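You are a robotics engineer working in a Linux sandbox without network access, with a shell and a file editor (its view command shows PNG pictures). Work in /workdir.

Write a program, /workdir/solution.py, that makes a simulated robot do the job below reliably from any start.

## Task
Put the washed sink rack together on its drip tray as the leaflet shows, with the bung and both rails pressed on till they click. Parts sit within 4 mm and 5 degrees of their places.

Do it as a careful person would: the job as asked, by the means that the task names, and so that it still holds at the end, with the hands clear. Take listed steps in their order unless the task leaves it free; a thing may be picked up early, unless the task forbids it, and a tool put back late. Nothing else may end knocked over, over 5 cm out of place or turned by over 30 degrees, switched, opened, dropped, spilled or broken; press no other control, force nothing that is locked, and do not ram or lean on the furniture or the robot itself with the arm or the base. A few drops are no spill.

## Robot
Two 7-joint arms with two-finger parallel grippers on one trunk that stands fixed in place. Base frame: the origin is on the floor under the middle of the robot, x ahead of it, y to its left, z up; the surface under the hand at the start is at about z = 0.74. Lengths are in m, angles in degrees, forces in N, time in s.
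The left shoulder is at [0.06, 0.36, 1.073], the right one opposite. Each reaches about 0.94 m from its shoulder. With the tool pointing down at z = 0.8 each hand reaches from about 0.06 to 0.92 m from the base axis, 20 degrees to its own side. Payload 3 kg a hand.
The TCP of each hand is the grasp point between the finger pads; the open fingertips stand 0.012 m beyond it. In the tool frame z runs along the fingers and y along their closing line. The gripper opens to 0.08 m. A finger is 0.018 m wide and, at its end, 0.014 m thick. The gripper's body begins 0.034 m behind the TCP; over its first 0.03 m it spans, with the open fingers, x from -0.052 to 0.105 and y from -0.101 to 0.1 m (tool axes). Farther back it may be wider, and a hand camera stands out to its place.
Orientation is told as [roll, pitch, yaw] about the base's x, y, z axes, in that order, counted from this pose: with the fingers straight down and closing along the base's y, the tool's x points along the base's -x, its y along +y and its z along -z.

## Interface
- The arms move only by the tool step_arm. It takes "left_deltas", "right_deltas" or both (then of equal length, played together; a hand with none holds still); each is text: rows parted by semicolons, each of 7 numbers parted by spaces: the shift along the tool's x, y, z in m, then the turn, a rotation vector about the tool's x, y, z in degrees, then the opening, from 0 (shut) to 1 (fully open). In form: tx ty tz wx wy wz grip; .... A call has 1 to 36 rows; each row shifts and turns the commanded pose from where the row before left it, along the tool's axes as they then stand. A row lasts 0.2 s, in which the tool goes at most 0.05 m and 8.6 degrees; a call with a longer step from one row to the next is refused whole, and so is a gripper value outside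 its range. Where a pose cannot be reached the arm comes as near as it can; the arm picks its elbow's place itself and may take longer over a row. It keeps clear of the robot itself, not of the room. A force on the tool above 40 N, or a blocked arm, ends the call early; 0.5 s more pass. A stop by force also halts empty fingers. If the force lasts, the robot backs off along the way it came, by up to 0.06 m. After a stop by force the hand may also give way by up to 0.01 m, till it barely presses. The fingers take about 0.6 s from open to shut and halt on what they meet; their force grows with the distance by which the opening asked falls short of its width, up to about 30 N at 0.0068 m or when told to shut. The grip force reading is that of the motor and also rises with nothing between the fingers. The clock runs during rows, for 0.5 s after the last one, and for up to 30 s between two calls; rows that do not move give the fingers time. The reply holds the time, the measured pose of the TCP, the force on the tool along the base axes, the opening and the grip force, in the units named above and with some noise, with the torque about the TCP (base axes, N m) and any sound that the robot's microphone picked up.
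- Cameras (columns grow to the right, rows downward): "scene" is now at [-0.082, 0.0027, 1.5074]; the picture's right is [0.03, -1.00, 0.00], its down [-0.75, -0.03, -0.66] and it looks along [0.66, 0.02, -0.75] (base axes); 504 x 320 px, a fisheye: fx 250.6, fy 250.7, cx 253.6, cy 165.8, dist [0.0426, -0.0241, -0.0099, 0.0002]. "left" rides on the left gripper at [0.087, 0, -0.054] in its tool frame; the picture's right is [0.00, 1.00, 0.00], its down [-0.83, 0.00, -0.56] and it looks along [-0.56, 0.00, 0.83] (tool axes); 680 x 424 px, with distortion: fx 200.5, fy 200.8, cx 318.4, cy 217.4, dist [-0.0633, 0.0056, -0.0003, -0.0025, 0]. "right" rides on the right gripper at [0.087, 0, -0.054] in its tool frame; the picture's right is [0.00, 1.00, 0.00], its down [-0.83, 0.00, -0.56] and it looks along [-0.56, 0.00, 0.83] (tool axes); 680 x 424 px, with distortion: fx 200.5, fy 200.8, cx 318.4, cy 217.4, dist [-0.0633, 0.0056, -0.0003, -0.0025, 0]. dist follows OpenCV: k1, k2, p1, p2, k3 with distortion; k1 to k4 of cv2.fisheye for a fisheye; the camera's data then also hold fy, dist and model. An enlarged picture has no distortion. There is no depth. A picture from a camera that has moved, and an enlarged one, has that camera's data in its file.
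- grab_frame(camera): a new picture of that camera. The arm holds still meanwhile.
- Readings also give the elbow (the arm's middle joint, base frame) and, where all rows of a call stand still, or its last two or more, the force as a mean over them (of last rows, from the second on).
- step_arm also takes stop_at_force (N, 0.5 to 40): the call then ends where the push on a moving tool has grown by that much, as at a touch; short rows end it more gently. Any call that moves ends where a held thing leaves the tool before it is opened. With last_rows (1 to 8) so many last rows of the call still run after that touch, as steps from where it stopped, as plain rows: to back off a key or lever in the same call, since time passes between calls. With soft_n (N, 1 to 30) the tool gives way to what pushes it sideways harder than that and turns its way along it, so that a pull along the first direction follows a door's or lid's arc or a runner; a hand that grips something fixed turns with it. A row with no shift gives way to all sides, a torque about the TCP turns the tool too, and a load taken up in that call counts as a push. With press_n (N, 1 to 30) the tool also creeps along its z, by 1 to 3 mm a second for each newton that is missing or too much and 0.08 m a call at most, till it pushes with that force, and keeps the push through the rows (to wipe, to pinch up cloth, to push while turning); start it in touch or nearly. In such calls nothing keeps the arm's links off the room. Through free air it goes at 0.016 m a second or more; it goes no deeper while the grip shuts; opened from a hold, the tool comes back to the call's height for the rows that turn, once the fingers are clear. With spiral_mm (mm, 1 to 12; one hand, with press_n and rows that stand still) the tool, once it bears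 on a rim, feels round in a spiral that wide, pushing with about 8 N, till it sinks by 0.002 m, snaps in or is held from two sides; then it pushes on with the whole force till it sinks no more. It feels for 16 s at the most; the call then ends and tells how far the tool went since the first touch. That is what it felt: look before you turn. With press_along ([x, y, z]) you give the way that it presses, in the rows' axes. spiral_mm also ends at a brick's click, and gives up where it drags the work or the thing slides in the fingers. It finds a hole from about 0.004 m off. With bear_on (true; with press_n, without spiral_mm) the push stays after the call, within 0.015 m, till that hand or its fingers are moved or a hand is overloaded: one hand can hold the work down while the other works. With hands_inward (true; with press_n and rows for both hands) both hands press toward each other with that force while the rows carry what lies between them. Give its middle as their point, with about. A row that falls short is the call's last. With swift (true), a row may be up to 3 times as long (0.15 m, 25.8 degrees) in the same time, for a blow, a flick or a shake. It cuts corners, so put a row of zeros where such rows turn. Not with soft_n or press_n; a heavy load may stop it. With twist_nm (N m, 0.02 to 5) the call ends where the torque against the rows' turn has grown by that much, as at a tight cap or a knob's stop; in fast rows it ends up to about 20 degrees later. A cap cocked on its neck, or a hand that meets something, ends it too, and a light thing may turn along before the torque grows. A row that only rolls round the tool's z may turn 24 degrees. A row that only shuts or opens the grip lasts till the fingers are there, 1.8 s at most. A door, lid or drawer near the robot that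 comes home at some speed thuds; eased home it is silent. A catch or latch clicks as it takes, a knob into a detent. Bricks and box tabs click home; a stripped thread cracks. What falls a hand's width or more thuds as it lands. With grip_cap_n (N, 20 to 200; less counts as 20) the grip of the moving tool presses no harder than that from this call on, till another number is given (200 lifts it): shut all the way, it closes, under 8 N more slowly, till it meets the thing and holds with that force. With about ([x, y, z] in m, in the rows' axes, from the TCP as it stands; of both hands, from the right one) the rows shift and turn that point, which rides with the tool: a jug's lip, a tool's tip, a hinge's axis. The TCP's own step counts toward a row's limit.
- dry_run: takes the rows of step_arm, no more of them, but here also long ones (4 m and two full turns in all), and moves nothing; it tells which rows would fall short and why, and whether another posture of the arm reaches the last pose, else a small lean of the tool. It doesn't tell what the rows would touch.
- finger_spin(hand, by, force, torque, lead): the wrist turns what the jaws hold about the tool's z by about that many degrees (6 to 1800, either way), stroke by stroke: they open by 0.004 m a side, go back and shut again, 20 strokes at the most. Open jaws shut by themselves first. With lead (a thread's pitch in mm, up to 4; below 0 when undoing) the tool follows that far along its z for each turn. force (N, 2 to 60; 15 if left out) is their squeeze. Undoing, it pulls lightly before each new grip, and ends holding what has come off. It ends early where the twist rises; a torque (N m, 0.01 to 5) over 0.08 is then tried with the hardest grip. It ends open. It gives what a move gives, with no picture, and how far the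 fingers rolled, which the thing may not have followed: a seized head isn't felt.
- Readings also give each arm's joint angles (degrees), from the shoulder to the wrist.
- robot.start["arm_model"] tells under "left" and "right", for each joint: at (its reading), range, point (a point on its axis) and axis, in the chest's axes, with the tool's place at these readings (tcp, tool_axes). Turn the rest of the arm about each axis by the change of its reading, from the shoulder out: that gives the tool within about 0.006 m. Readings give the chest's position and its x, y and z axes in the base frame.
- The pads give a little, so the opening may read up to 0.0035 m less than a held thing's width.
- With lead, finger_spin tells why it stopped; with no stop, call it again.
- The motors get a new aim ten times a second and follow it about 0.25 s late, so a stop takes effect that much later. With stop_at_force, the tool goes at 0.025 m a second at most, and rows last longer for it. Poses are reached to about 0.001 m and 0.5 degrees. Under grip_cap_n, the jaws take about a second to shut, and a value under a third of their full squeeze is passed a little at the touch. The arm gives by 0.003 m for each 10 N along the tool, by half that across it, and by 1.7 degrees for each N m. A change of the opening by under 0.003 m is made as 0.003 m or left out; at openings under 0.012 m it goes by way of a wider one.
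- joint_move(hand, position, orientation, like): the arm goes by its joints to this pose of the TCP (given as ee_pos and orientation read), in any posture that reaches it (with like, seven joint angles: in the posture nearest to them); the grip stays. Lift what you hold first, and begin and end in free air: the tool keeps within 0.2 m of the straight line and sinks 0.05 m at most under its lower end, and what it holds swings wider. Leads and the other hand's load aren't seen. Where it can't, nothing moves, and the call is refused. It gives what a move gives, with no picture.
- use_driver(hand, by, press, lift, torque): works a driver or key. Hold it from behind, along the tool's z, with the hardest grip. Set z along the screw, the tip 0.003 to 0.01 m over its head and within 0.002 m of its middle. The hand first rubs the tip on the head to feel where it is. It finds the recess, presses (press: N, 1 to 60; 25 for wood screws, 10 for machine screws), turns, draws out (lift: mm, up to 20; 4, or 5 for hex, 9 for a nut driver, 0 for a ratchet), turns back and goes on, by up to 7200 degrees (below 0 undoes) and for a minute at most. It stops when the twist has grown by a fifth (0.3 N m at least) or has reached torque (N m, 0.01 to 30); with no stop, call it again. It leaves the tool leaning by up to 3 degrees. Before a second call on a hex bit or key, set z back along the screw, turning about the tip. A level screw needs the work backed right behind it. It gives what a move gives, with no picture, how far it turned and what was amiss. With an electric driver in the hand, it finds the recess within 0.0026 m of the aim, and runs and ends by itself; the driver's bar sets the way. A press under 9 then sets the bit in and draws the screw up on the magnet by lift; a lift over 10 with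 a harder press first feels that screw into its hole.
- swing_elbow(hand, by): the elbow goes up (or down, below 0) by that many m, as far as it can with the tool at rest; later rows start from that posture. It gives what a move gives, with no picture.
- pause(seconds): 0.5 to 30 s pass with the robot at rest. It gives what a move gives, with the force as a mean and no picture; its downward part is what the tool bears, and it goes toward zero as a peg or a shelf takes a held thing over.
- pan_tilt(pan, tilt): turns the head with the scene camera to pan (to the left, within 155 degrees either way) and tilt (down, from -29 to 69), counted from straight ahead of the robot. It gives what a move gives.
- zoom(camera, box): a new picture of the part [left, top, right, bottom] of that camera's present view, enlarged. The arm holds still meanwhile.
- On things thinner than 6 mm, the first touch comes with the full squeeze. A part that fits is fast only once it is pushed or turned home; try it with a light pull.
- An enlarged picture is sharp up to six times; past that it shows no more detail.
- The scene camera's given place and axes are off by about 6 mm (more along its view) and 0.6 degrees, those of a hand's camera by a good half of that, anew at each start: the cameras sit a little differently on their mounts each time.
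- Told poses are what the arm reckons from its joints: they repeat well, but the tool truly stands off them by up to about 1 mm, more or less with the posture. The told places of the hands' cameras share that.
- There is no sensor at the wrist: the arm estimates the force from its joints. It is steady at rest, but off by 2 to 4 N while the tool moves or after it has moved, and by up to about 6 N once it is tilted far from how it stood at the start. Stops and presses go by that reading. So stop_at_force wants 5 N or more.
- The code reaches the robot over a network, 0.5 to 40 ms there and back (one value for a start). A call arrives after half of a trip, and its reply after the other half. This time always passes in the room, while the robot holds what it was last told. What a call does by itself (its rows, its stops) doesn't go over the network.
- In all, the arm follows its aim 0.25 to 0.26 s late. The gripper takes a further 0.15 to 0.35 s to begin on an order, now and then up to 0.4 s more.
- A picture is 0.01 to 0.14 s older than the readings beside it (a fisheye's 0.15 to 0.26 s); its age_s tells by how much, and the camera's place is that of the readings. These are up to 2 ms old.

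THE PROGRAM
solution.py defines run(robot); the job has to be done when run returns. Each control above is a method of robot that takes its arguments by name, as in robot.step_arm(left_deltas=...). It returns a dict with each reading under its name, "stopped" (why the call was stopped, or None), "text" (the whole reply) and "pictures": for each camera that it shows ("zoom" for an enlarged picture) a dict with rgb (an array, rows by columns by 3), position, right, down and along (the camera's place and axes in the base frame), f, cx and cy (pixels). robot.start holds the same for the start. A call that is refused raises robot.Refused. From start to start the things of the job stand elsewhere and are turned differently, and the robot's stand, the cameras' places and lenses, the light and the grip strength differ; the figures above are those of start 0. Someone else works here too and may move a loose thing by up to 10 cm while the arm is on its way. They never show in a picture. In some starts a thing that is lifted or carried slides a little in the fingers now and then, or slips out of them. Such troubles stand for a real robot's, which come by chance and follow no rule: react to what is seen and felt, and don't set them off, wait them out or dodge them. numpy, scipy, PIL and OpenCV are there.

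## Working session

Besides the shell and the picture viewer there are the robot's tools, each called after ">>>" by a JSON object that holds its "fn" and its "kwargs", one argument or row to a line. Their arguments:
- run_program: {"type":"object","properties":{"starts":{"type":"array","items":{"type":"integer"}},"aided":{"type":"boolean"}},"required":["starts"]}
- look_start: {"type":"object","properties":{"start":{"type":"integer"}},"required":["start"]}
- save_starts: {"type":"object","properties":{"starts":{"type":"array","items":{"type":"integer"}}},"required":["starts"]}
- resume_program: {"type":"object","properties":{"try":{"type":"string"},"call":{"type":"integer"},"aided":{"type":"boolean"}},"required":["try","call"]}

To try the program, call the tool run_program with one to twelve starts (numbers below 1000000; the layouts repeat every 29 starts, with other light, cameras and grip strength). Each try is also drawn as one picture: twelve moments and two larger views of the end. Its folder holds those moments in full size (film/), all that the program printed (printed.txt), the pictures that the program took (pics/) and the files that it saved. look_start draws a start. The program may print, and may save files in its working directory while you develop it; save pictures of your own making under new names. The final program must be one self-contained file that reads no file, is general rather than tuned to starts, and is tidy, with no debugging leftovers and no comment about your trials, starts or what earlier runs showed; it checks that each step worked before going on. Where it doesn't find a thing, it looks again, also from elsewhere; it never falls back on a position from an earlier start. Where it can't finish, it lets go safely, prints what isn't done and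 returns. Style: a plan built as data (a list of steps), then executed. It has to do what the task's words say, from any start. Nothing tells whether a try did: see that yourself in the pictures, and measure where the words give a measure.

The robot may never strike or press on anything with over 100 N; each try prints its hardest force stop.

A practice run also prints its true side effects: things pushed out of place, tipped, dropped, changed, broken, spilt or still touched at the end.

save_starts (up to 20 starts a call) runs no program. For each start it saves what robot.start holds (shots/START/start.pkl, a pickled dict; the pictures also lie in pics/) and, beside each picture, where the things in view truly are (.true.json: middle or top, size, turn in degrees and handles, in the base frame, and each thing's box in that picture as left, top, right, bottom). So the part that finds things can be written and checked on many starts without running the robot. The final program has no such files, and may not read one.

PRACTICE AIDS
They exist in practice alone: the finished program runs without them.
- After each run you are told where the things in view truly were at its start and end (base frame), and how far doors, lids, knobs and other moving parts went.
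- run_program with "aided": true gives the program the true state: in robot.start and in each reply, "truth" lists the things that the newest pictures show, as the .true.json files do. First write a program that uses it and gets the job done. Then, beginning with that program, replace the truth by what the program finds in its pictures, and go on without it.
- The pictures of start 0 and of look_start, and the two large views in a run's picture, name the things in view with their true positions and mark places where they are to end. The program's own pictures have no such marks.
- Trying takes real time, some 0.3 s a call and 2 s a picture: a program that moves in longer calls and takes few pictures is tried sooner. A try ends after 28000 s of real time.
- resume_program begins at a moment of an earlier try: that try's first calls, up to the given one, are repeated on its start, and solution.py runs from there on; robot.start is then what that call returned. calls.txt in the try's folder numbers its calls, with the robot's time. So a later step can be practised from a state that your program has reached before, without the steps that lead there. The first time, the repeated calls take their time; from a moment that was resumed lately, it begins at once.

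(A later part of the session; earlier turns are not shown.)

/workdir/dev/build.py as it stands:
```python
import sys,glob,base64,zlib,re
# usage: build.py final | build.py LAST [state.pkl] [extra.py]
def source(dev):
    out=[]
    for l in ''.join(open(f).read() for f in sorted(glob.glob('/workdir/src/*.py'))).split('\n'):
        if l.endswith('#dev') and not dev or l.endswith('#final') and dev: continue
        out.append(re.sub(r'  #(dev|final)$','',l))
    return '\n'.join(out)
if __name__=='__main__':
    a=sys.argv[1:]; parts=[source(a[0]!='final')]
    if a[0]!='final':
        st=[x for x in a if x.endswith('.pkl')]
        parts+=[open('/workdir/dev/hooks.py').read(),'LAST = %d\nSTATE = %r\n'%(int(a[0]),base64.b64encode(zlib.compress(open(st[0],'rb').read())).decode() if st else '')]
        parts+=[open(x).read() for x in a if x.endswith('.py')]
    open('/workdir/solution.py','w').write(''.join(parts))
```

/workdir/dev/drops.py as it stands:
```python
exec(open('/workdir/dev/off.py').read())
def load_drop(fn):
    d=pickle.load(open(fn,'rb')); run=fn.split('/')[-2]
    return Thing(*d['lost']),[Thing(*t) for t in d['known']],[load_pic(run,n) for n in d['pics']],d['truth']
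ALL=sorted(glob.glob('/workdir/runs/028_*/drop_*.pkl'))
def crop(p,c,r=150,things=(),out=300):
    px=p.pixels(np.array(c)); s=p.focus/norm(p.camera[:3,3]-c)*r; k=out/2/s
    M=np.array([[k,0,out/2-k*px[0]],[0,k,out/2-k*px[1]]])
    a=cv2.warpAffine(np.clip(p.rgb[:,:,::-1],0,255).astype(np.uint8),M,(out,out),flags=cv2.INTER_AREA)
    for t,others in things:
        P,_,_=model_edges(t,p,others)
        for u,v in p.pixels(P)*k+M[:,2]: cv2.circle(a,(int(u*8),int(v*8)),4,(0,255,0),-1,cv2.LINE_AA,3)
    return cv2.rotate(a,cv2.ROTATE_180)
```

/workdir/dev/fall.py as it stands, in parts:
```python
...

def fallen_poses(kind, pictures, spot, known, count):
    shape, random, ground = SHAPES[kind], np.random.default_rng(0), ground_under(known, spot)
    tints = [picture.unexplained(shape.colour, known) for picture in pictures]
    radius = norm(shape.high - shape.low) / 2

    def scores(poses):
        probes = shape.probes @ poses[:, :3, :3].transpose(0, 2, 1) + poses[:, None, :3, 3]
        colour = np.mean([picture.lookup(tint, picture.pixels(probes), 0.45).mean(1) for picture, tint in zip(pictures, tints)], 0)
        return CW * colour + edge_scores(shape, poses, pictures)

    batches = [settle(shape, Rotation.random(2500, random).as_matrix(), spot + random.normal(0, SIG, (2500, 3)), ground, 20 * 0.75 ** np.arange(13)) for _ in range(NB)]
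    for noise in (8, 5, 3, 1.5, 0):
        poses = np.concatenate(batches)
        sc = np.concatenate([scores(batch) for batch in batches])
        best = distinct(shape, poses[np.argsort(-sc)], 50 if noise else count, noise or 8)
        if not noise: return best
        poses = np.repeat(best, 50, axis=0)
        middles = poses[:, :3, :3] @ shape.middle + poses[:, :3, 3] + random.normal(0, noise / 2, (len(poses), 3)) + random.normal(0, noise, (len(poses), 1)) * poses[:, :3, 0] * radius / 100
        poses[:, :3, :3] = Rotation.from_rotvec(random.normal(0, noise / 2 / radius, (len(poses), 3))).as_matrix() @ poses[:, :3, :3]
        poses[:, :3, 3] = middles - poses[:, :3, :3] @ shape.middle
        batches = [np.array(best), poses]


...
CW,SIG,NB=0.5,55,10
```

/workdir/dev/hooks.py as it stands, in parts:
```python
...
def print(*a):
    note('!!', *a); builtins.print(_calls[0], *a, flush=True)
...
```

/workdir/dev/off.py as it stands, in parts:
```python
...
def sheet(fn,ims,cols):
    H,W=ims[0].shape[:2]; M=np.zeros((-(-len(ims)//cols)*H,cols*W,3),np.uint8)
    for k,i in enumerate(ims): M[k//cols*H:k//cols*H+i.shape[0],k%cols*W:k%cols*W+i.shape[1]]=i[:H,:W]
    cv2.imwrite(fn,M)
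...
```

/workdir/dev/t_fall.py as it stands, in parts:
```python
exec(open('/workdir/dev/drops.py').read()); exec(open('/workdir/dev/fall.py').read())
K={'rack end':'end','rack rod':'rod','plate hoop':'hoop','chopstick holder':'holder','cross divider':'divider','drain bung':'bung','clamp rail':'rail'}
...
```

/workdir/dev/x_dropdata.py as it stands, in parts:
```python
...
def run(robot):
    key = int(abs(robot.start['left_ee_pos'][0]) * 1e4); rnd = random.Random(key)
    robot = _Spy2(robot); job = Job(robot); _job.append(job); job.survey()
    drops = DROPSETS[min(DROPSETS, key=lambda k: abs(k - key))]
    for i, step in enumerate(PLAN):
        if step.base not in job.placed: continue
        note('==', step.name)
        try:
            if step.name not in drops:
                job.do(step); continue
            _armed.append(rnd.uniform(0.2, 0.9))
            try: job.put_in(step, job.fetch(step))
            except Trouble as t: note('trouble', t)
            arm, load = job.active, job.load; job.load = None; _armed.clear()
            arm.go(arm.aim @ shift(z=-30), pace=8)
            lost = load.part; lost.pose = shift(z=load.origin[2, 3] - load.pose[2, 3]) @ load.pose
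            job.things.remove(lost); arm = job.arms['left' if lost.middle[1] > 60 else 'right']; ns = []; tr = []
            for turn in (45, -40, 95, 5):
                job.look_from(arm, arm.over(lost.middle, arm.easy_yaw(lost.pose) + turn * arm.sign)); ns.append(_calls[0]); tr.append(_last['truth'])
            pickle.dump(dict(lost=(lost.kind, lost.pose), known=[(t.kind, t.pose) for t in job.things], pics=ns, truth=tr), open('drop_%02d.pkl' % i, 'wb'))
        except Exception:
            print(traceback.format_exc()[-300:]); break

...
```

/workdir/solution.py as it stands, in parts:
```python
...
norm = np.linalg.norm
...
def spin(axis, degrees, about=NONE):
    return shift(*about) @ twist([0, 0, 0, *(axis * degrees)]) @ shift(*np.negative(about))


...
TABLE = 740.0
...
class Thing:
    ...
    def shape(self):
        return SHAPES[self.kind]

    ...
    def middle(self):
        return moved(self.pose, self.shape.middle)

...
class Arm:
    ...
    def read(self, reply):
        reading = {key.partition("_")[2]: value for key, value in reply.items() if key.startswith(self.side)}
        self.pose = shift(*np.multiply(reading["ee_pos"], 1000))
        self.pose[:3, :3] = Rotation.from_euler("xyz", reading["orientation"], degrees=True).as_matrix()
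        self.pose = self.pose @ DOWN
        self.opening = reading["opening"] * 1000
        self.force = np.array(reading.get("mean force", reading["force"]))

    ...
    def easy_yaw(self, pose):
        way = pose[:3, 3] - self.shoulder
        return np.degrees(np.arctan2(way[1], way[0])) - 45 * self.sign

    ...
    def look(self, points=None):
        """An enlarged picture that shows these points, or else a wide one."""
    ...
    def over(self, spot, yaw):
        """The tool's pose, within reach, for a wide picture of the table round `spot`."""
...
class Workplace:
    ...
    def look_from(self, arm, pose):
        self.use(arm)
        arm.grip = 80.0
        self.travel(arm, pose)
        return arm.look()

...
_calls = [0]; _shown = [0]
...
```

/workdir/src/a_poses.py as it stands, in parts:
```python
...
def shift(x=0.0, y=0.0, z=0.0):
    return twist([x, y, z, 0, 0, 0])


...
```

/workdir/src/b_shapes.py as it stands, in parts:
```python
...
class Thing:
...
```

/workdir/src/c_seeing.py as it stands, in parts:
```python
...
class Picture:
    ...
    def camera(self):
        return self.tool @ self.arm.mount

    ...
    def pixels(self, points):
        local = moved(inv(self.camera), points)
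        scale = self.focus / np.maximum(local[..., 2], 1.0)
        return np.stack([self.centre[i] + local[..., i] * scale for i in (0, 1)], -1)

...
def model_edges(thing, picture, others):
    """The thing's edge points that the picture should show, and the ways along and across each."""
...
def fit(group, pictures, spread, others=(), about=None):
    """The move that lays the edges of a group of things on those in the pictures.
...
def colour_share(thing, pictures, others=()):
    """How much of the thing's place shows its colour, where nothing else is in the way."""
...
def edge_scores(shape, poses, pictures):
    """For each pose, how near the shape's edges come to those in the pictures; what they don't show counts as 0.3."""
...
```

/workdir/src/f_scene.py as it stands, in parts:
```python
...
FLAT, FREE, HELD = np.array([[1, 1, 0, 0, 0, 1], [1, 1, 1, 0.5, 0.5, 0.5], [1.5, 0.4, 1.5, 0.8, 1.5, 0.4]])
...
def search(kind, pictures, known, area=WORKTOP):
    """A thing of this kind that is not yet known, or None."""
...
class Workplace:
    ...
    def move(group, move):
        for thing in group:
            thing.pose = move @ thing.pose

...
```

View /tmp/fall.png

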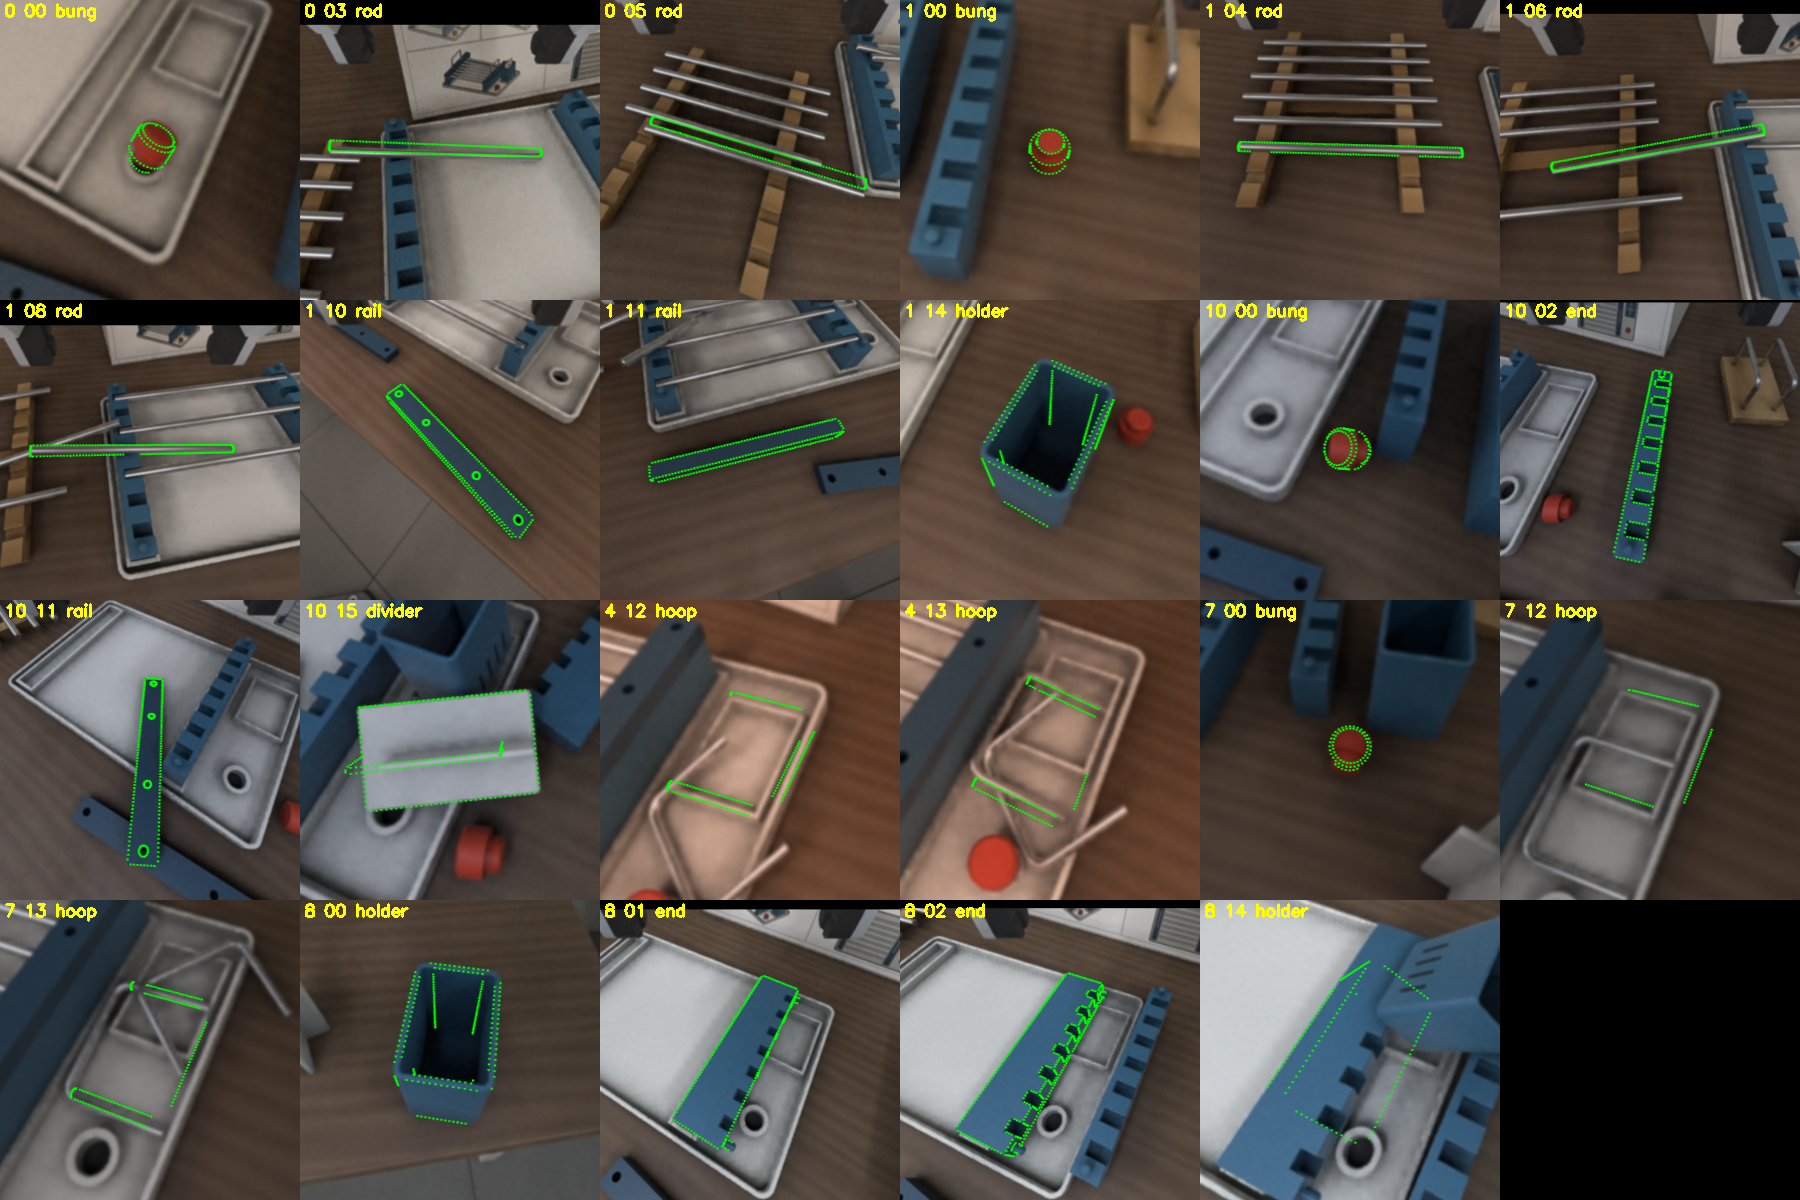

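```bash
cd /workdir; python3 - <<'EOF'
s=open('dev/x_dropdata.py').read()
a=s.index("            for turn in (45, -40, 95, 5):"); b=s.index("            pickle.dump(dict(lost")
s=s[:a]+'''            rad = norm(lost.shape.high - lost.shape.low) / 2; zs = []; cs = []
            K = {'rack end':'end','rack rod':'rod','plate hoop':'hoop','chopstick holder':'holder','cross divider':'divider','drain bung':'bung','clamp rail':'rail'}
            for turn in (45, -40, 95):
                job.look_from(arm, arm.over(lost.middle, arm.easy_yaw(lost.pose) + turn * arm.sign)); ns.append(_calls[0]); tr.append(_last['truth'])
                spot = np.r_[lost.middle[:2], TABLE + 15]
                arm.look(spot + (rad + 75) * np.array([spin(Z, a)[:3, 0] for a in range(0, 360, 30)])); zs.append(_calls[0])
                new = [np.array(t['centre']) * 1000 for T in tr for t in T if K.get(t['name']) == lost.kind and all(norm(u.middle - np.array(t['centre']) * 1000) > 5 for u in job.things if u.kind == lost.kind)]
                if new: spot = min(new, key=lambda c: norm(c - spot))
                arm.look(spot + (rad + 20) * np.array([spin(Z, a)[:3, 0] for a in range(0, 360, 30)])); cs.append(_calls[0])
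'''+s[b:]
s=s.replace("pics=ns,","pics=ns, zooms=zs, close=cs,")
s=s.replace("        if step.base not in job.placed: continue\n","        if step.base not in job.placed or step.name in ('left rail', 'left hoop', 'holder', 'divider') or (step.kind == 'rod' and step.name not in drops): continue\n")
s=s[:s.index("_A = ")]+"DROPSETS = {0: {'bung', 'rod 3', 'right hoop'}}\n"
open('dev/x_dropdata.py','w').write(s)
EOF
python3 dev/build.py 16 dev/x_dropdata.py; python3 -c "import ast;ast.parse(open('solution.py').read())"
```

```text
(no output)
```

>>> {"fn": "run_program", "kwargs": {
  "starts": [3,9,11,14,16,18],
  "aided": true
}}

```text
start 3: the program ran to its end; ended at 345 s after 180 calls; force stops 0; side effects: none; picture: runs/029_start3/film.png
truly, at the start (base frame, m): rack end middle [0.763, -0.118, 0.77], turned -80.0 degrees; rack end middle [0.773, -0.19, 0.77], turned 93.0 degrees; rack rod middle [0.686, 0.433, 0.759], turned 174.0 degrees; rack rod middle [0.718, 0.429, 0.759], turned 174.0 degrees; rack rod middle [0.75, 0.426, 0.759], turned 174.0 degrees; rack rod middle [0.782, 0.423, 0.759], turned 174.0 degrees; rack rod middle [0.814, 0.419, 0.759], turned 174.0 degrees; rack rod middle [0.845, 0.416, 0.759], turned 174.0 degrees; rack rod middle [0.877, 0.413, 0.759], turned 174.0 degrees; plate hoop middle [0.93, -0.276, 0.778], turned -90.0 degrees; plate hoop middle [0.931, -0.316, 0.778], turned -90.0 degrees; chopstick holder middle [0.822, -0.263, 0.785], turned -96.0 degrees; cross divider middle [0.645, -0.33, 0.792], turned -94.0 degrees; drain bung middle [0.548, -0.169, 0.752], turned -116.0 degrees; clamp rail middle [0.586, 0.214, 0.747], turned 2.0 degrees; clamp rail middle [0.607, -0.002, 0.747],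 turned -15.0 degrees
truly, at the end (base frame, m): rack end middle [0.779, 0.019, 0.774], turned -90.0 degrees; rack end middle [0.778, 0.249, 0.774], turned 90.0 degrees; rack rod middle [0.686, 0.427, 0.759], turned -6.0 degrees; rack rod middle [0.719, 0.429, 0.759], turned 174.0 degrees; rack rod middle [0.751, 0.426, 0.759], turned 174.0 degrees; rack rod middle [0.782, 0.423, 0.759], turned 174.0 degrees; rack rod middle [0.814, 0.419, 0.759], turned 174.0 degrees; rack rod middle [0.846, 0.416, 0.759], turned 174.0 degrees; rack rod middle [0.878, 0.413, 0.759], turned 174.0 degrees; plate hoop middle [0.931, -0.274, 0.778], turned -90.0 degrees; plate hoop middle [0.994, -0.191, 0.745], turned 80.0 degrees; chopstick holder middle [0.822, -0.263, 0.785], turned -96.0 degrees; cross divider middle [0.645, -0.33, 0.792], turned -94.0 degrees; drain bung middle [0.608, -0.123, 0.752], turned -109.0 degrees; clamp rail middle [0.779, 0.019, 0.801], turned -90.0 degrees; clamp rail middle [0.607, -0.002, 0.747], turned -15.0 degrees

start 9: the program ran to its end; ended at 348 s after 181 calls; force stops 0; side effects: none; picture: runs/029_start9/film.png
truly, at the start (base frame, m): rack end middle [0.81, -0.119, 0.77], turned -90.0 degrees; rack end middle [0.8, -0.182, 0.77], turned 83.0 degrees; rack rod middle [0.691, 0.468, 0.759], turned 178.0 degrees; rack rod middle [0.723, 0.467, 0.759], turned 178.0 degrees; rack rod middle [0.755, 0.465, 0.759], turned 178.0 degrees; rack rod middle [0.787, 0.464, 0.759], turned 178.0 degrees; rack rod middle [0.819, 0.463, 0.759], turned 178.0 degrees; rack rod middle [0.851, 0.462, 0.759], turned 178.0 degrees; rack rod middle [0.883, 0.461, 0.759], turned 178.0 degrees; plate hoop middle [0.839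, -0.283, 0.778], turned -58.0 degrees; plate hoop middle [0.86, -0.317, 0.778], turned -58.0 degrees; chopstick holder middle [0.709, -0.258, 0.785], turned -102.0 degrees; cross divider middle [0.594, -0.246, 0.792], turned -119.0 degrees; drain bung middle [0.665, -0.133, 0.752], turned -52.0 degrees; clamp rail middle [0.604, 0.269, 0.747], turned 15.0 degrees; clamp rail middle [0.599, -0.018, 0.747], turned 9.0 degrees
truly, at the end (base frame, m): rack end middle [0.777, 0.02, 0.774], turned -90.0 degrees; rack end middle [0.778, 0.249, 0.774], turned 90.0 degrees; rack rod middle [0.709, 0.413, 0.762], turned -139.0 degrees; rack rod middle [0.723, 0.467, 0.759], turned 178.0 degrees; rack rod middle [0.755, 0.466, 0.759], turned 178.0 degrees; rack rod middle [0.787, 0.465, 0.759], turned 178.0 degrees; rack rod middle [0.819, 0.464, 0.759], turned 178.0 degrees; rack rod middle [0.85, 0.463, 0.759], turned -2.0 degrees; rack rod middle [0.882, 0.462, 0.759], turned -2.0 degrees; plate hoop middle [0.958, -0.108, 0.774], turned 7.0 degrees; plate hoop middle [0.86, -0.317, 0.778], turned -58.0 degrees; chopstick holder middle [0.709, -0.258, 0.785], turned -102.0 degrees; cross divider middle [0.594, -0.246, 0.792], turned -119.0 degrees; drain bung middle [0.671, -0.118, 0.752], turned -60.0 degrees; clamp rail middle [0.777, 0.02, 0.801], turned 90.0 degrees; clamp rail middle [0.599, -0.018, 0.747], turned 9.0 degrees

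start 11: the program ran to its end; ended at 365 s after 185 calls; force stops 0; side effects: none; picture: runs/029_start11/film.png
truly, at the start (base frame, m): rack end middle [0.844, -0.145, 0.77], turned -90.0 degrees; rack end middle [0.758, -0.198, 0.77], turned 93.0 degrees; rack rod middle [0.688, 0.475, 0.759], turned 177.0 degrees; rack rod middle [0.72, 0.473, 0.759], turned 177.0 degrees; rack rod middle [0.752, 0.471, 0.759], turned 177.0 degrees; rack rod middle [0.784, 0.469, 0.759], turned 177.0 degrees; rack rod middle [0.816, 0.467, 0.759], turned 177.0 degrees; rack rod middle [0.848, 0.466, 0.759], turned 177.0 degrees; rack rod middle [0.88, 0.464, 0.759], turned 177.0 degrees; plate hoop middle [0.839, -0.293, 0.778], turned -81.0 degrees; plate hoop middle [0.845, -0.333, 0.778], turned -81.0 degrees; chopstick holder middle [0.668, -0.262, 0.785], turned -87.0 degrees; cross divider middle [0.71, -0.333, 0.792], turned -86.0 degrees; drain bung middle [0.55, -0.147, 0.752], turned -97.0 degrees; clamp rail middle [0.582, 0.253, 0.747], turned -16.0 degrees; clamp rail middle [0.595, -0.005, 0.747], turned -5.0 degrees
truly, at the end (base frame, m): rack end middle [0.774, 0.252, 0.774], turned 90.0 degrees; rack end middle [0.775, 0.022, 0.774], turned -90.0 degrees; rack rod middle [0.789, 0.165, 0.779], turned 122.0 degrees; rack rod middle [0.719, 0.473, 0.759], turned 177.0 degrees; rack rod middle [0.751, 0.471, 0.759], turned 177.0 degrees; rack rod middle [0.783, 0.47, 0.759], turned -3.0 degrees; rack rod middle [0.815, 0.468, 0.759], turned 177.0 degrees; rack rod middle [0.847, 0.466, 0.759], turned 177.0 degrees; rack rod middle [0.879, 0.464, 0.759], turned 177.0 degrees; plate hoop middle [0.789, -0.024, 0.755], turned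 -101.0 degrees; plate hoop middle [0.845, -0.333, 0.778], turned -81.0 degrees; chopstick holder middle [0.668, -0.262, 0.785], turned -87.0 degrees; cross divider middle [0.71, -0.333, 0.792], turned -86.0 degrees; drain bung middle [0.687, -0.015, 0.757], turned 94.0 degrees; clamp rail middle [0.582, 0.253, 0.747], turned -16.0 degrees; clamp rail middle [0.775, 0.022, 0.801], turned -90.0 degrees

start 14: the program ran to its end; ended at 388 s after 198 calls; force stops 0; side effects: none; picture: runs/029_start14/film.png
truly, at the start (base frame, m): rack end middle [0.796, -0.123, 0.77], turned -91.0 degrees; rack end middle [0.802, -0.198, 0.77], turned 92.0 degrees; rack rod middle [0.683, 0.431, 0.759], turned 180.0 degrees; rack rod middle [0.715, 0.431, 0.759], turned 180.0 degrees; rack rod middle [0.747, 0.43, 0.759], turned 180.0 degrees; rack rod middle [0.779, 0.43, 0.759], turned 180.0 degrees; rack rod middle [0.811, 0.43, 0.759], turned 180.0 degrees; rack rod middle [0.843, 0.43, 0.759], turned 180.0 degrees; rack rod middle [0.875, 0.43, 0.759], turned 180.0 degrees; plate hoop middle [0.93, -0.283, 0.778], turned -118.0 degrees; plate hoop middle [0.911, -0.318, 0.778], turned -118.0 degrees; chopstick holder middle [0.79, -0.302, 0.785], turned -114.0 degrees; cross divider middle [0.653, -0.316, 0.792], turned -77.0 degrees; drain bung middle [0.604, -0.116, 0.752], turned -88.0 degrees; clamp rail middle [0.58, 0.257, 0.747], turned 7.0 degrees; clamp rail middle [0.588, 0.015, 0.747], turned -8.0 degrees
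truly, at the end (base frame, m): rack end middle [0.776, 0.018, 0.774], turned -90.0 degrees; rack end middle [0.777, 0.248, 0.774], turned 90.0 degrees; rack rod middle [0.778, 0.194, 0.781], turned 120.0 degrees; rack rod middle [0.715, 0.431, 0.759], turned 180.0 degrees; rack rod middle [0.747, 0.43, 0.759], turned 180.0 degrees; rack rod middle [0.779, 0.43, 0.759], turned 180.0 degrees; rack rod middle [0.811, 0.43, 0.759], turned 180.0 degrees; rack rod middle [0.843, 0.43, 0.759], turned 180.0 degrees; rack rod middle [0.875, 0.43, 0.759], turned 180.0 degrees; plate hoop middle [0.93, -0.283, 0.778], turned -118.0 degrees; plate hoop middle [0.798, 0.101, 0.747], turned -83.0 degrees; chopstick holder middle [0.739, -0.489, 0.785], turned -115.0 degrees; cross divider middle [0.653, -0.316, 0.792], turned -77.0 degrees; drain bung middle [0.569, -0.113, 0.752], turned -53.0 degrees; clamp rail middle [0.776, 0.018, 0.801], turned 90.0 degrees; clamp rail middle [0.588, 0.015, 0.747], turned -8.0 degrees

start 16: the program ran to its end; ended at 390 s after 202 calls; force stops 0; side effects: none; picture: runs/029_start16/film.png
truly, at the start (base frame, m): rack end middle [0.769, -0.109, 0.77], turned -88.0 degrees; rack end middle [0.859, -0.192, 0.77], turned 89.0 degrees; rack rod middle [0.672, 0.428, 0.759], turned 178.0 degrees; rack rod middle [0.704, 0.426, 0.759], turned 178.0 degrees; rack rod middle [0.736, 0.425, 0.759], turned 178.0 degrees; rack rod middle [0.768, 0.424, 0.759], turned 178.0 degrees; rack rod middle [0.8, 0.423, 0.759], turned 178.0 degrees; rack rod middle [0.832, 0.422, 0.759], turned 178.0 degrees; rack rod middle [0.864, 0.421, 0.759], turned 178.0 degrees; plate hoop middle [0.873, -0.285, 0.778], turned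 -89.0 degrees; plate hoop middle [0.874, -0.325, 0.778], turned -89.0 degrees; chopstick holder middle [0.608, -0.248, 0.785], turned -70.0 degrees; cross divider middle [0.708, -0.355, 0.792], turned -110.0 degrees; drain bung middle [0.701, -0.189, 0.752], turned -88.0 degrees; clamp rail middle [0.571, 0.218, 0.747], turned -12.0 degrees; clamp rail middle [0.583, -0.033, 0.747], turned 14.0 degrees
truly, at the end (base frame, m): rack end middle [0.776, 0.019, 0.774], turned -90.0 degrees; rack end middle [0.776, 0.249, 0.774], turned 90.0 degrees; rack rod middle [0.685, 0.393, 0.764], turned 178.0 degrees; rack rod middle [0.703, 0.426, 0.759], turned 178.0 degrees; rack rod middle [0.735, 0.425, 0.759], turned 178.0 degrees; rack rod middle [0.767, 0.424, 0.759], turned 178.0 degrees; rack rod middle [0.799, 0.423, 0.759], turned 178.0 degrees; rack rod middle [0.831, 0.422, 0.759], turned 178.0 degrees; rack rod middle [0.863, 0.421, 0.759], turned 178.0 degrees; plate hoop middle [0.873, -0.285, 0.778], turned -89.0 degrees; plate hoop middle [0.825, -0.097, 0.754], turned -90.0 degrees; chopstick holder middle [0.608, -0.248, 0.785], turned -70.0 degrees; cross divider middle [0.708, -0.355, 0.792], turned -110.0 degrees; drain bung middle [0.714, -0.05, 0.768], turned 5.0 degrees; clamp rail middle [0.776, 0.019, 0.801], turned -90.0 degrees; clamp rail middle [0.583, -0.033, 0.747], turned 14.0 degrees
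57 right end: the right arm was stopped: stopped in row 6 (right hand): the held thing left the tool; the commanded pose is now the measured one

start 18: the program ran to its end; ended at 356 s after 181 calls; force stops 0; side effects: none; picture: runs/029_start18/film.png
truly, at the start (base frame, m): rack end middle [0.747, -0.12, 0.77], turned -84.0 degrees; rack end middle [0.757, -0.191, 0.77], turned 93.0 degrees; rack rod middle [0.641, 0.493, 0.759], turned 162.0 degrees; rack rod middle [0.671, 0.483, 0.759], turned 162.0 degrees; rack rod middle [0.701, 0.473, 0.759], turned 162.0 degrees; rack rod middle [0.732, 0.463, 0.759], turned 162.0 degrees; rack rod middle [0.762, 0.453, 0.759], turned 162.0 degrees; rack rod middle [0.792, 0.443, 0.759], turned 162.0 degrees; rack rod middle [0.823, 0.433, 0.759], turned 162.0 degrees; plate hoop middle [0.895, -0.269, 0.778], turned -84.0 degrees; plate hoop middle [0.9, -0.309, 0.778], turned -84.0 degrees; chopstick holder middle [0.771, -0.258, 0.785], turned -77.0 degrees; cross divider middle [0.638, -0.323, 0.792], turned -86.0 degrees; drain bung middle [0.574, -0.184, 0.752], turned -85.0 degrees; clamp rail middle [0.567, 0.219, 0.747], turned -9.0 degrees; clamp rail middle [0.587, -0.045, 0.747], turned -14.0 degrees
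truly, at the end (base frame, m): rack end middle [0.775, 0.019, 0.774], turned -90.0 degrees; rack end middle [0.775, 0.249, 0.774], turned 90.0 degrees; rack rod middle [0.633, 0.466, 0.761], turned -20.0 degrees; rack rod middle [0.671, 0.483, 0.759], turned 162.0 degrees; rack rod middle [0.701, 0.473, 0.759], turned 162.0 degrees; rack rod middle [0.732, 0.463, 0.759], turned 162.0 degrees; rack rod middle [0.762, 0.453, 0.759], turned 162.0 degrees; rack rod middle [0.792, 0.443, 0.759], turned 162.0 degrees; rack rod middle [0.823, 0.433, 0.759], turned 162.0 degrees; plate hoop middle [0.862, -0.189, 0.743], turned -128.0 degrees; plate hoop middle [0.9, -0.309, 0.778], turned -83.0 degrees; chopstick holder middle [0.771, -0.26, 0.785], turned -79.0 degrees; cross divider middle [0.638, -0.323, 0.792], turned -86.0 degrees; drain bung middle [0.75, -0.038, 0.756], turned -99.0 degrees; clamp rail middle [0.567, 0.219, 0.747], turned -9.0 degrees; clamp rail middle [0.775, 0.019, 0.801], turned 90.0 degrees
```

```bash
cd /workdir; cat >> dev/fall.py <<'EOF'

def without_known(picture, known):
    """A copy of the picture in which the edges of the known things are smoothed away."""
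    plain, mask = copy.copy(picture), np.zeros(picture.rgb.shape[:2], np.float32)
    scale = picture.focus / (picture.camera[2, 3] - TABLE)
    for thing in known:
        points, along, _ = model_edges(thing, picture, known)
        dashes = picture.pixels(points[:, None] + along[:, None] * [[-3], [3]])
        cv2.polylines(mask, dashes.astype(np.int32), False, 1, int(TH * scale + 1))
    mask = np.minimum(1.5 * cv2.GaussianBlur(mask, (0, 0), 0.8 * scale), 1)[..., None]
    plain.rgb, plain.maps = picture.rgb + mask * (cv2.GaussianBlur(picture.rgb, (0, 0), 4 * scale) - picture.rgb), {}
    return plain
TH=2.5
import copy
EOF
python3 - <<'EOF'
s=open('/workdir/dev/drops.py').read()
s=s.replace("def load_drop(fn):","def load_drop(fn,key='pics'):").replace("d['pics']]","d.get(key,d['pics'])]").replace("028_*","02[89]_*")
open('/workdir/dev/drops.py','w').write(s)
EOF
cat > dev/t_v.py <<'EOF'
exec(open('/workdir/dev/drops.py').read()); exec(open('/workdir/dev/fall.py').read())
ims=[]
for fn in [f for f in ALL if '029' in f and '_13' in f]:
    lost,known,P,tr=load_drop(fn,'zooms')
    for p in (P[0],without_known(P[0],known)): ims.append(cv2.rotate(np.clip(p.rgb[:,:,::-1],0,255).astype(np.uint8),cv2.ROTATE_180))
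print(ims[0].shape); sheet('/tmp/v.png',[cv2.resize(i,None,fx=.7,fy=.7,interpolation=cv2.INTER_AREA) for i in ims],4)
EOF
python3 dev/t_v.py
```

```text
(423, 680, 3)
```

View /tmp/v.png

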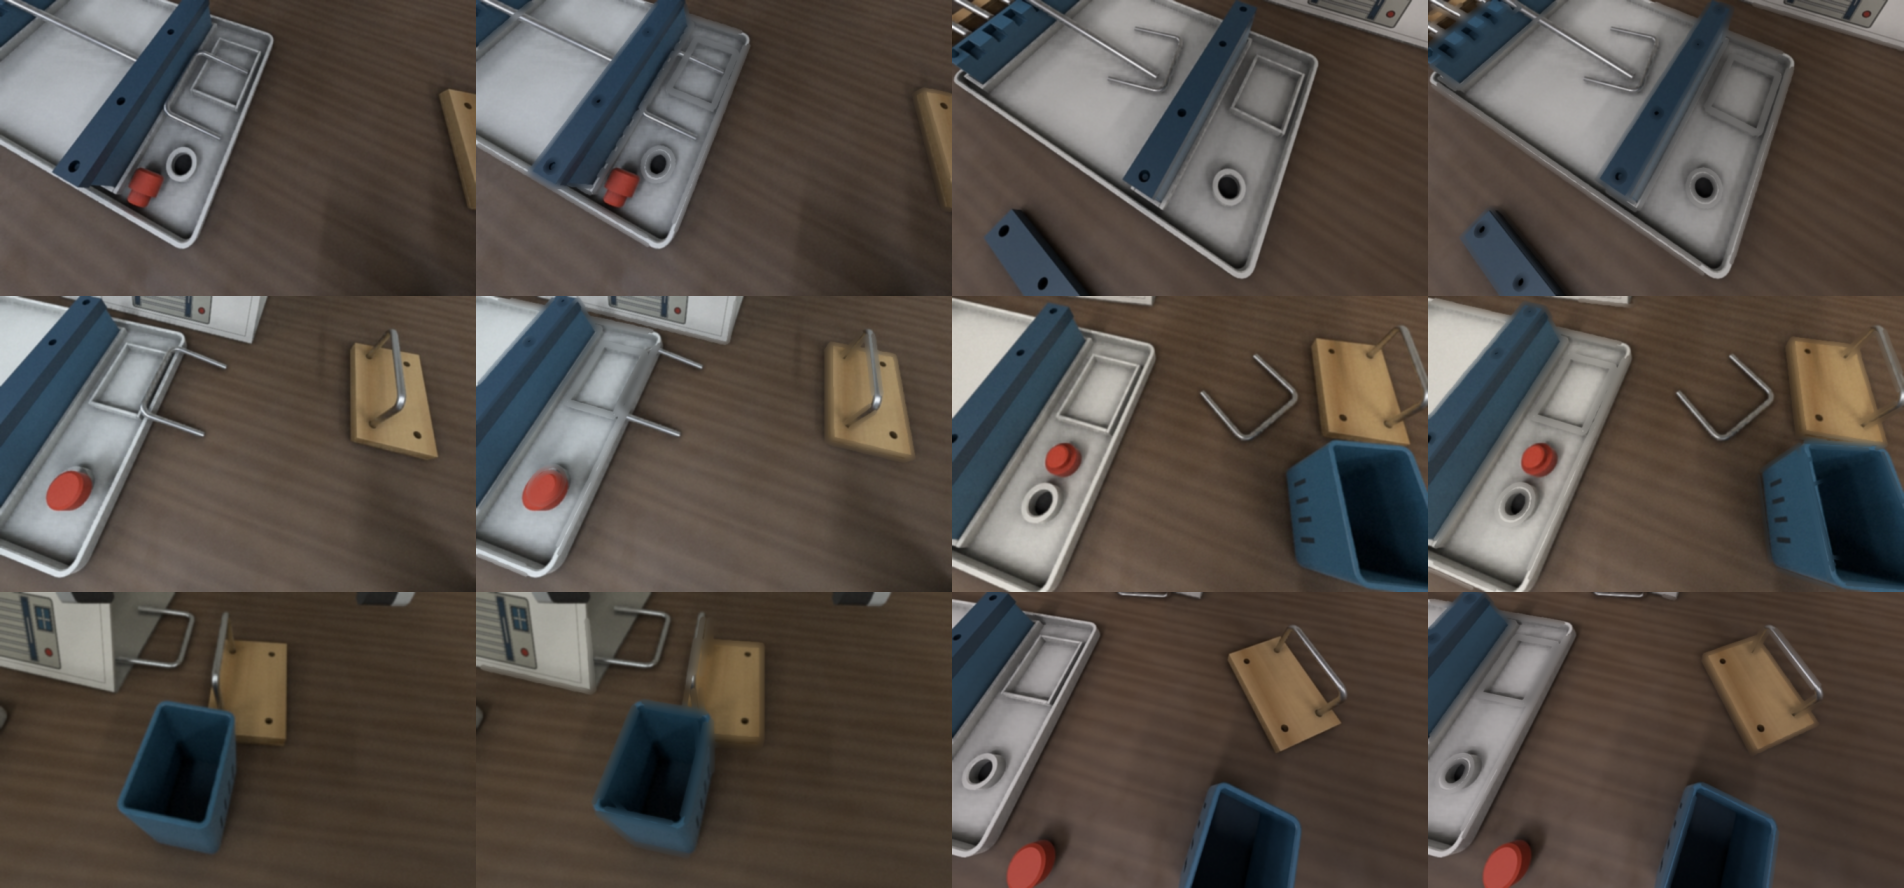

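```bash
cd /workdir; python3 - <<'EOF'
s=open('/workdir/dev/fall.py').read()
s=s.replace("def fallen_poses(kind, pictures, spot, known, count):","def fallen_poses(kind, pictures, spot, known, count, SIG=55, NB=10):")
s=s.replace("""    radius = norm(shape.high - shape.low) / 2
""","""    radius, plain = norm(shape.high - shape.low) / 2, [without_known(picture, known) for picture in pictures]
""").replace("edge_scores(shape, poses, pictures)\n\n    batches","edge_scores(shape, poses, plain)\n\n    batches")
open('/workdir/dev/fall.py','w').write(s)
EOF
cat > dev/t_fall.py <<'EOF'
exec(open('/workdir/dev/drops.py').read()); exec(open('/workdir/dev/fall.py').read())
K={'rack end':'end','rack rod':'rod','plate hoop':'hoop','chopstick holder':'holder','cross divider':'divider','drain bung':'bung','clamp rail':'rail'}
def true_new(tr,known,kind):
    c={tuple(t['centre']):t for T in tr for t in (T or []) if K.get(t['name'])==kind}
    return [t for k,t in c.items() if all(norm(u.middle-np.array(k)*1000)>4 for u in known if u.kind==kind)]
def pick(kind,P,spot,known,sig,nb):
    offers=[]
    for pose in fallen_poses(kind,P,spot,known,5,sig,nb):
        th=Thing(kind,pose)
        f=fit([th],P,1.5*FREE*(1,1,1,2,2,2),known,shift(*th.middle)); th.pose=f.move@th.pose
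        offers.append((f.support+colour_share(th,P,known)/2,f.support,th))
    return offers
ims=[]
def report(offers,T):
    sc,sup,th=max(offers,key=lambda o:o[0])
    t=min(T,key=lambda t:norm(np.array(t['centre'])*1000-th.middle)) if T else None
    ax=th.pose[2,0 if th.kind=='rod' else 2]
    return th,'%s err %s tilt %d/%s'%(np.round([o[1] for o in offers],2),t and (th.middle-np.array(t['centre'])*1000).round(1),np.degrees(np.arccos(ax)),t and t['tilt']),t
for fn in [f for f in ALL if not sys.argv[1:] or any(re.search(a,f) for a in sys.argv[1:])]:
    lost,known,P,tr=load_drop(fn); t0=time.time(); T=true_new(tr,known,lost.kind)
    th,r,t=report(pick(lost.kind,P[:3],lost.middle,known,55,10),T)
    print(fn[-22:-4],lost.kind,'%.0fs'%(time.time()-t0),r,'from',t and (np.array(t['centre'])*1000-lost.middle).round()[:2],flush=True)
    if '029' in fn and t:
        P=load_drop(fn,'close')[2]; t0=time.time()
        th,r,t=report(pick(lost.kind,P,np.array(t['centre'])*1000+(4,-4,0),known,8,4),T); print('        close','%.0fs'%(time.time()-t0),r,flush=True)
    a=crop(P[0],th.middle,{'rod':150,'end':150,'rail':150,'bung':35}.get(lost.kind,70),[(th,known)])
    cv2.putText(a,fn.split('/')[-2][9:]+' '+fn[-6:-4]+' '+lost.kind,(4,16),0,0.55,(0,255,255),2); ims.append(a)
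sheet('/tmp/fall.png',ims,6)
EOF
timeout 560 python3 dev/t_fall.py 029 '028.*_1[23]'
```

```text
028_start4/drop_12 hoop 4s [0.49 0.43 0.39 0.45 0.46] err [0.9 2.5 4.9] tilt 120/116 from [-29.  70.]
028_start4/drop_13 hoop 4s [0.37 0.36 0.37 0.38 0.37] err [ -2.6 -15.   -4.9] tilt 76/79 from [ 7. 12.]
028_start7/drop_12 hoop 5s [0.   0.46 0.56 0.4  0.56] err [-74.2 -11.8  -4.4] tilt 86/90 from [-16.  39.]
028_start7/drop_13 hoop 5s [0.59 0.51 0.36 0.46 0.43] err [-73.2 -11.7  -8.3] tilt 85/90 from [-25.  57.]
29_start11/drop_00 bung 4s [0.35 0.31 0.34 0.34 0.34] err [ 2.8  2.7 -2.9] tilt 27/90 from [17. 49.]
        close 3s [0.67 0.66 0.61 0.41] err [-1.3  0.5  2.1] tilt 90/90
29_start11/drop_05 rod 4s [0.43 0.47 0.53 0.43 0.47] err [0.5 0.3 8. ] tilt 75/105 from [-1. -2.]
        close 3s [0.42 0.53 0.41 0.43 0.45] err [ 0.6 -1.9  7.2] tilt 75/105
29_start11/drop_13 hoop 4s [0.44 0.43 0.44 0.46 0.47] err [  0.1 -17.9  -2.5] tilt 71/79 from [-0. 39.]
        close 3s [0.46 0.73 0.54 0.5  0.47] err [-0.5 -1.   0.4] tilt 79/79
29_start14/drop_00 bung 4s [0.4  0.52 0.36 0.35 0.46] err [ 0.4 -0.8  6.4] tilt 175/0 from [-91. -36.]
        close 2s [0.81 0.83 0.5 ] err [ 0.9 -0.7  0.4] tilt 1/0
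29_start14/drop_05 rod 4s [0.49 0.48 0.47 0.52 0.52] err [ 0.6 -0.2  0.5] tilt 74/106 from [-4. 11.]
        close 2s [0.52 0.5  0.48 0.55 0.45] err [ 1.2  9.7 10.9] tilt 74/106
29_start14/drop_13 hoop 3s [0.61 0.5  0.64] err [ 2.4  0.3 -4. ] tilt 94/90 from [31. 76.]
        close 2s [0.53 0.53 0.54 0.  ] err [ 0.4 -0.5 -6.4] tilt 85/90
29_start16/drop_00 bung 4s [0.5  0.45 0.36 0.36] err [-0.  -0.5 -0.4] tilt 6/0 from [-1.  1.]
        close 3s [0.63 0.51] err [-0.1 -0.1  0.9] tilt 2/0
29_start16/drop_05 rod 4s [0.48 0.49 0.41 0.48 0.51] err [2.4 1.4 1.9] tilt 88/90 from [ 2. -8.]
        close 2s [0.48 0.4  0.52 0.48 0.34] err [2.6 0.4 1.7] tilt 90/90
29_start16/drop_13 hoop 3s [0.41 0.36 0.53 0.46 0.4 ] err [ 0.8 -1.7  1.2] tilt 70/71 from [ 1. 60.]
        close 3s [0.43 0.53 0.47 0.42 0.44] err [ 2.2 -1.9  1.2] tilt 72/71
29_start18/drop_00 bung 3s [0.42 0.75 0.38 0.74 0.72] err [ 0.1 -0.2 -0.2] tilt 176/180 from [35.  0.]
        close 3s [0.39 0.6  0.34 0.44] err [-0.3 -0.1  2. ] tilt 178/180
29_start18/drop_05 rod 4s [0.48 0.45 0.48 0.43 0.37] err [-0.8  0.2  1. ] tilt 88/92 from [-20.   1.]
        close 2s [0.5  0.35 0.44 0.43 0.47] err [-0.6  0.2  0.9] tilt 88/92
29_start18/drop_13 hoop 4s [0.54 0.37 0.49 0.44] err [-39.5 149.4   5.7] tilt 76/90 from [ 31. -59.]
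        close 2s [0.4  0.41 0.29 0.39] err [-0.5  1.2  1.1] tilt 89/90
029_start3/drop_00 bung 4s [0.54 0.43] err [ 0.2 -0.5  0.8] tilt 3/0 from [3. 1.]
        close 3s [0.67 0.53 0.36] err [ 0.7 -0.8  0.8] tilt 2/0
029_start3/drop_05 rod 4s [0.43 0.43 0.4  0.4  0.36] err [ 0.8  1.5 -4.1] tilt 89/90 from [-3. -0.]
        close 2s [0.44 0.38 0.43 0.44 0.41] err [ 2.6 -0.3  1.6] tilt 89/90
029_start3/drop_13 hoop 4s [0.28 0.23 0.29 0.26 0.24] err [-17.8  14.7  37.6] tilt 102/93 from [88. 99.]
        close 3s [0.25 0.21 0.22 0.22 0.23] err [-12.    7.2  30.7] tilt 157/93
029_start9/drop_00 bung 5s [0.58 0.54 0.39 0.36 0.41] err [0.4 0.3 1.4] tilt 3/0 from [-1.  2.]
        close 4s [0.66 0.61 0.39] err [0.6 0.2 2.3] tilt 2/0
029_start9/drop_05 rod 5s [0.49 0.51 0.49 0.46 0.48] err [  1.7 -15.    3.6] tilt 96/82 from [ 3. -6.]
        close 4s [0.54 0.53 0.55 0.47 0.53] err [ 2.2 -1.2  1.7] tilt 97/82
029_start9/drop_13 hoop 5s [0.52 0.47 0.34 0.47 0.41] err [-135.9   59.1  -16.7] tilt 70/180 from [138. 102.]
        close 4s [0.49 0.44 0.48 0.44 0.52] err [ 16.4   6.5 -11.5] tilt 34/180
```

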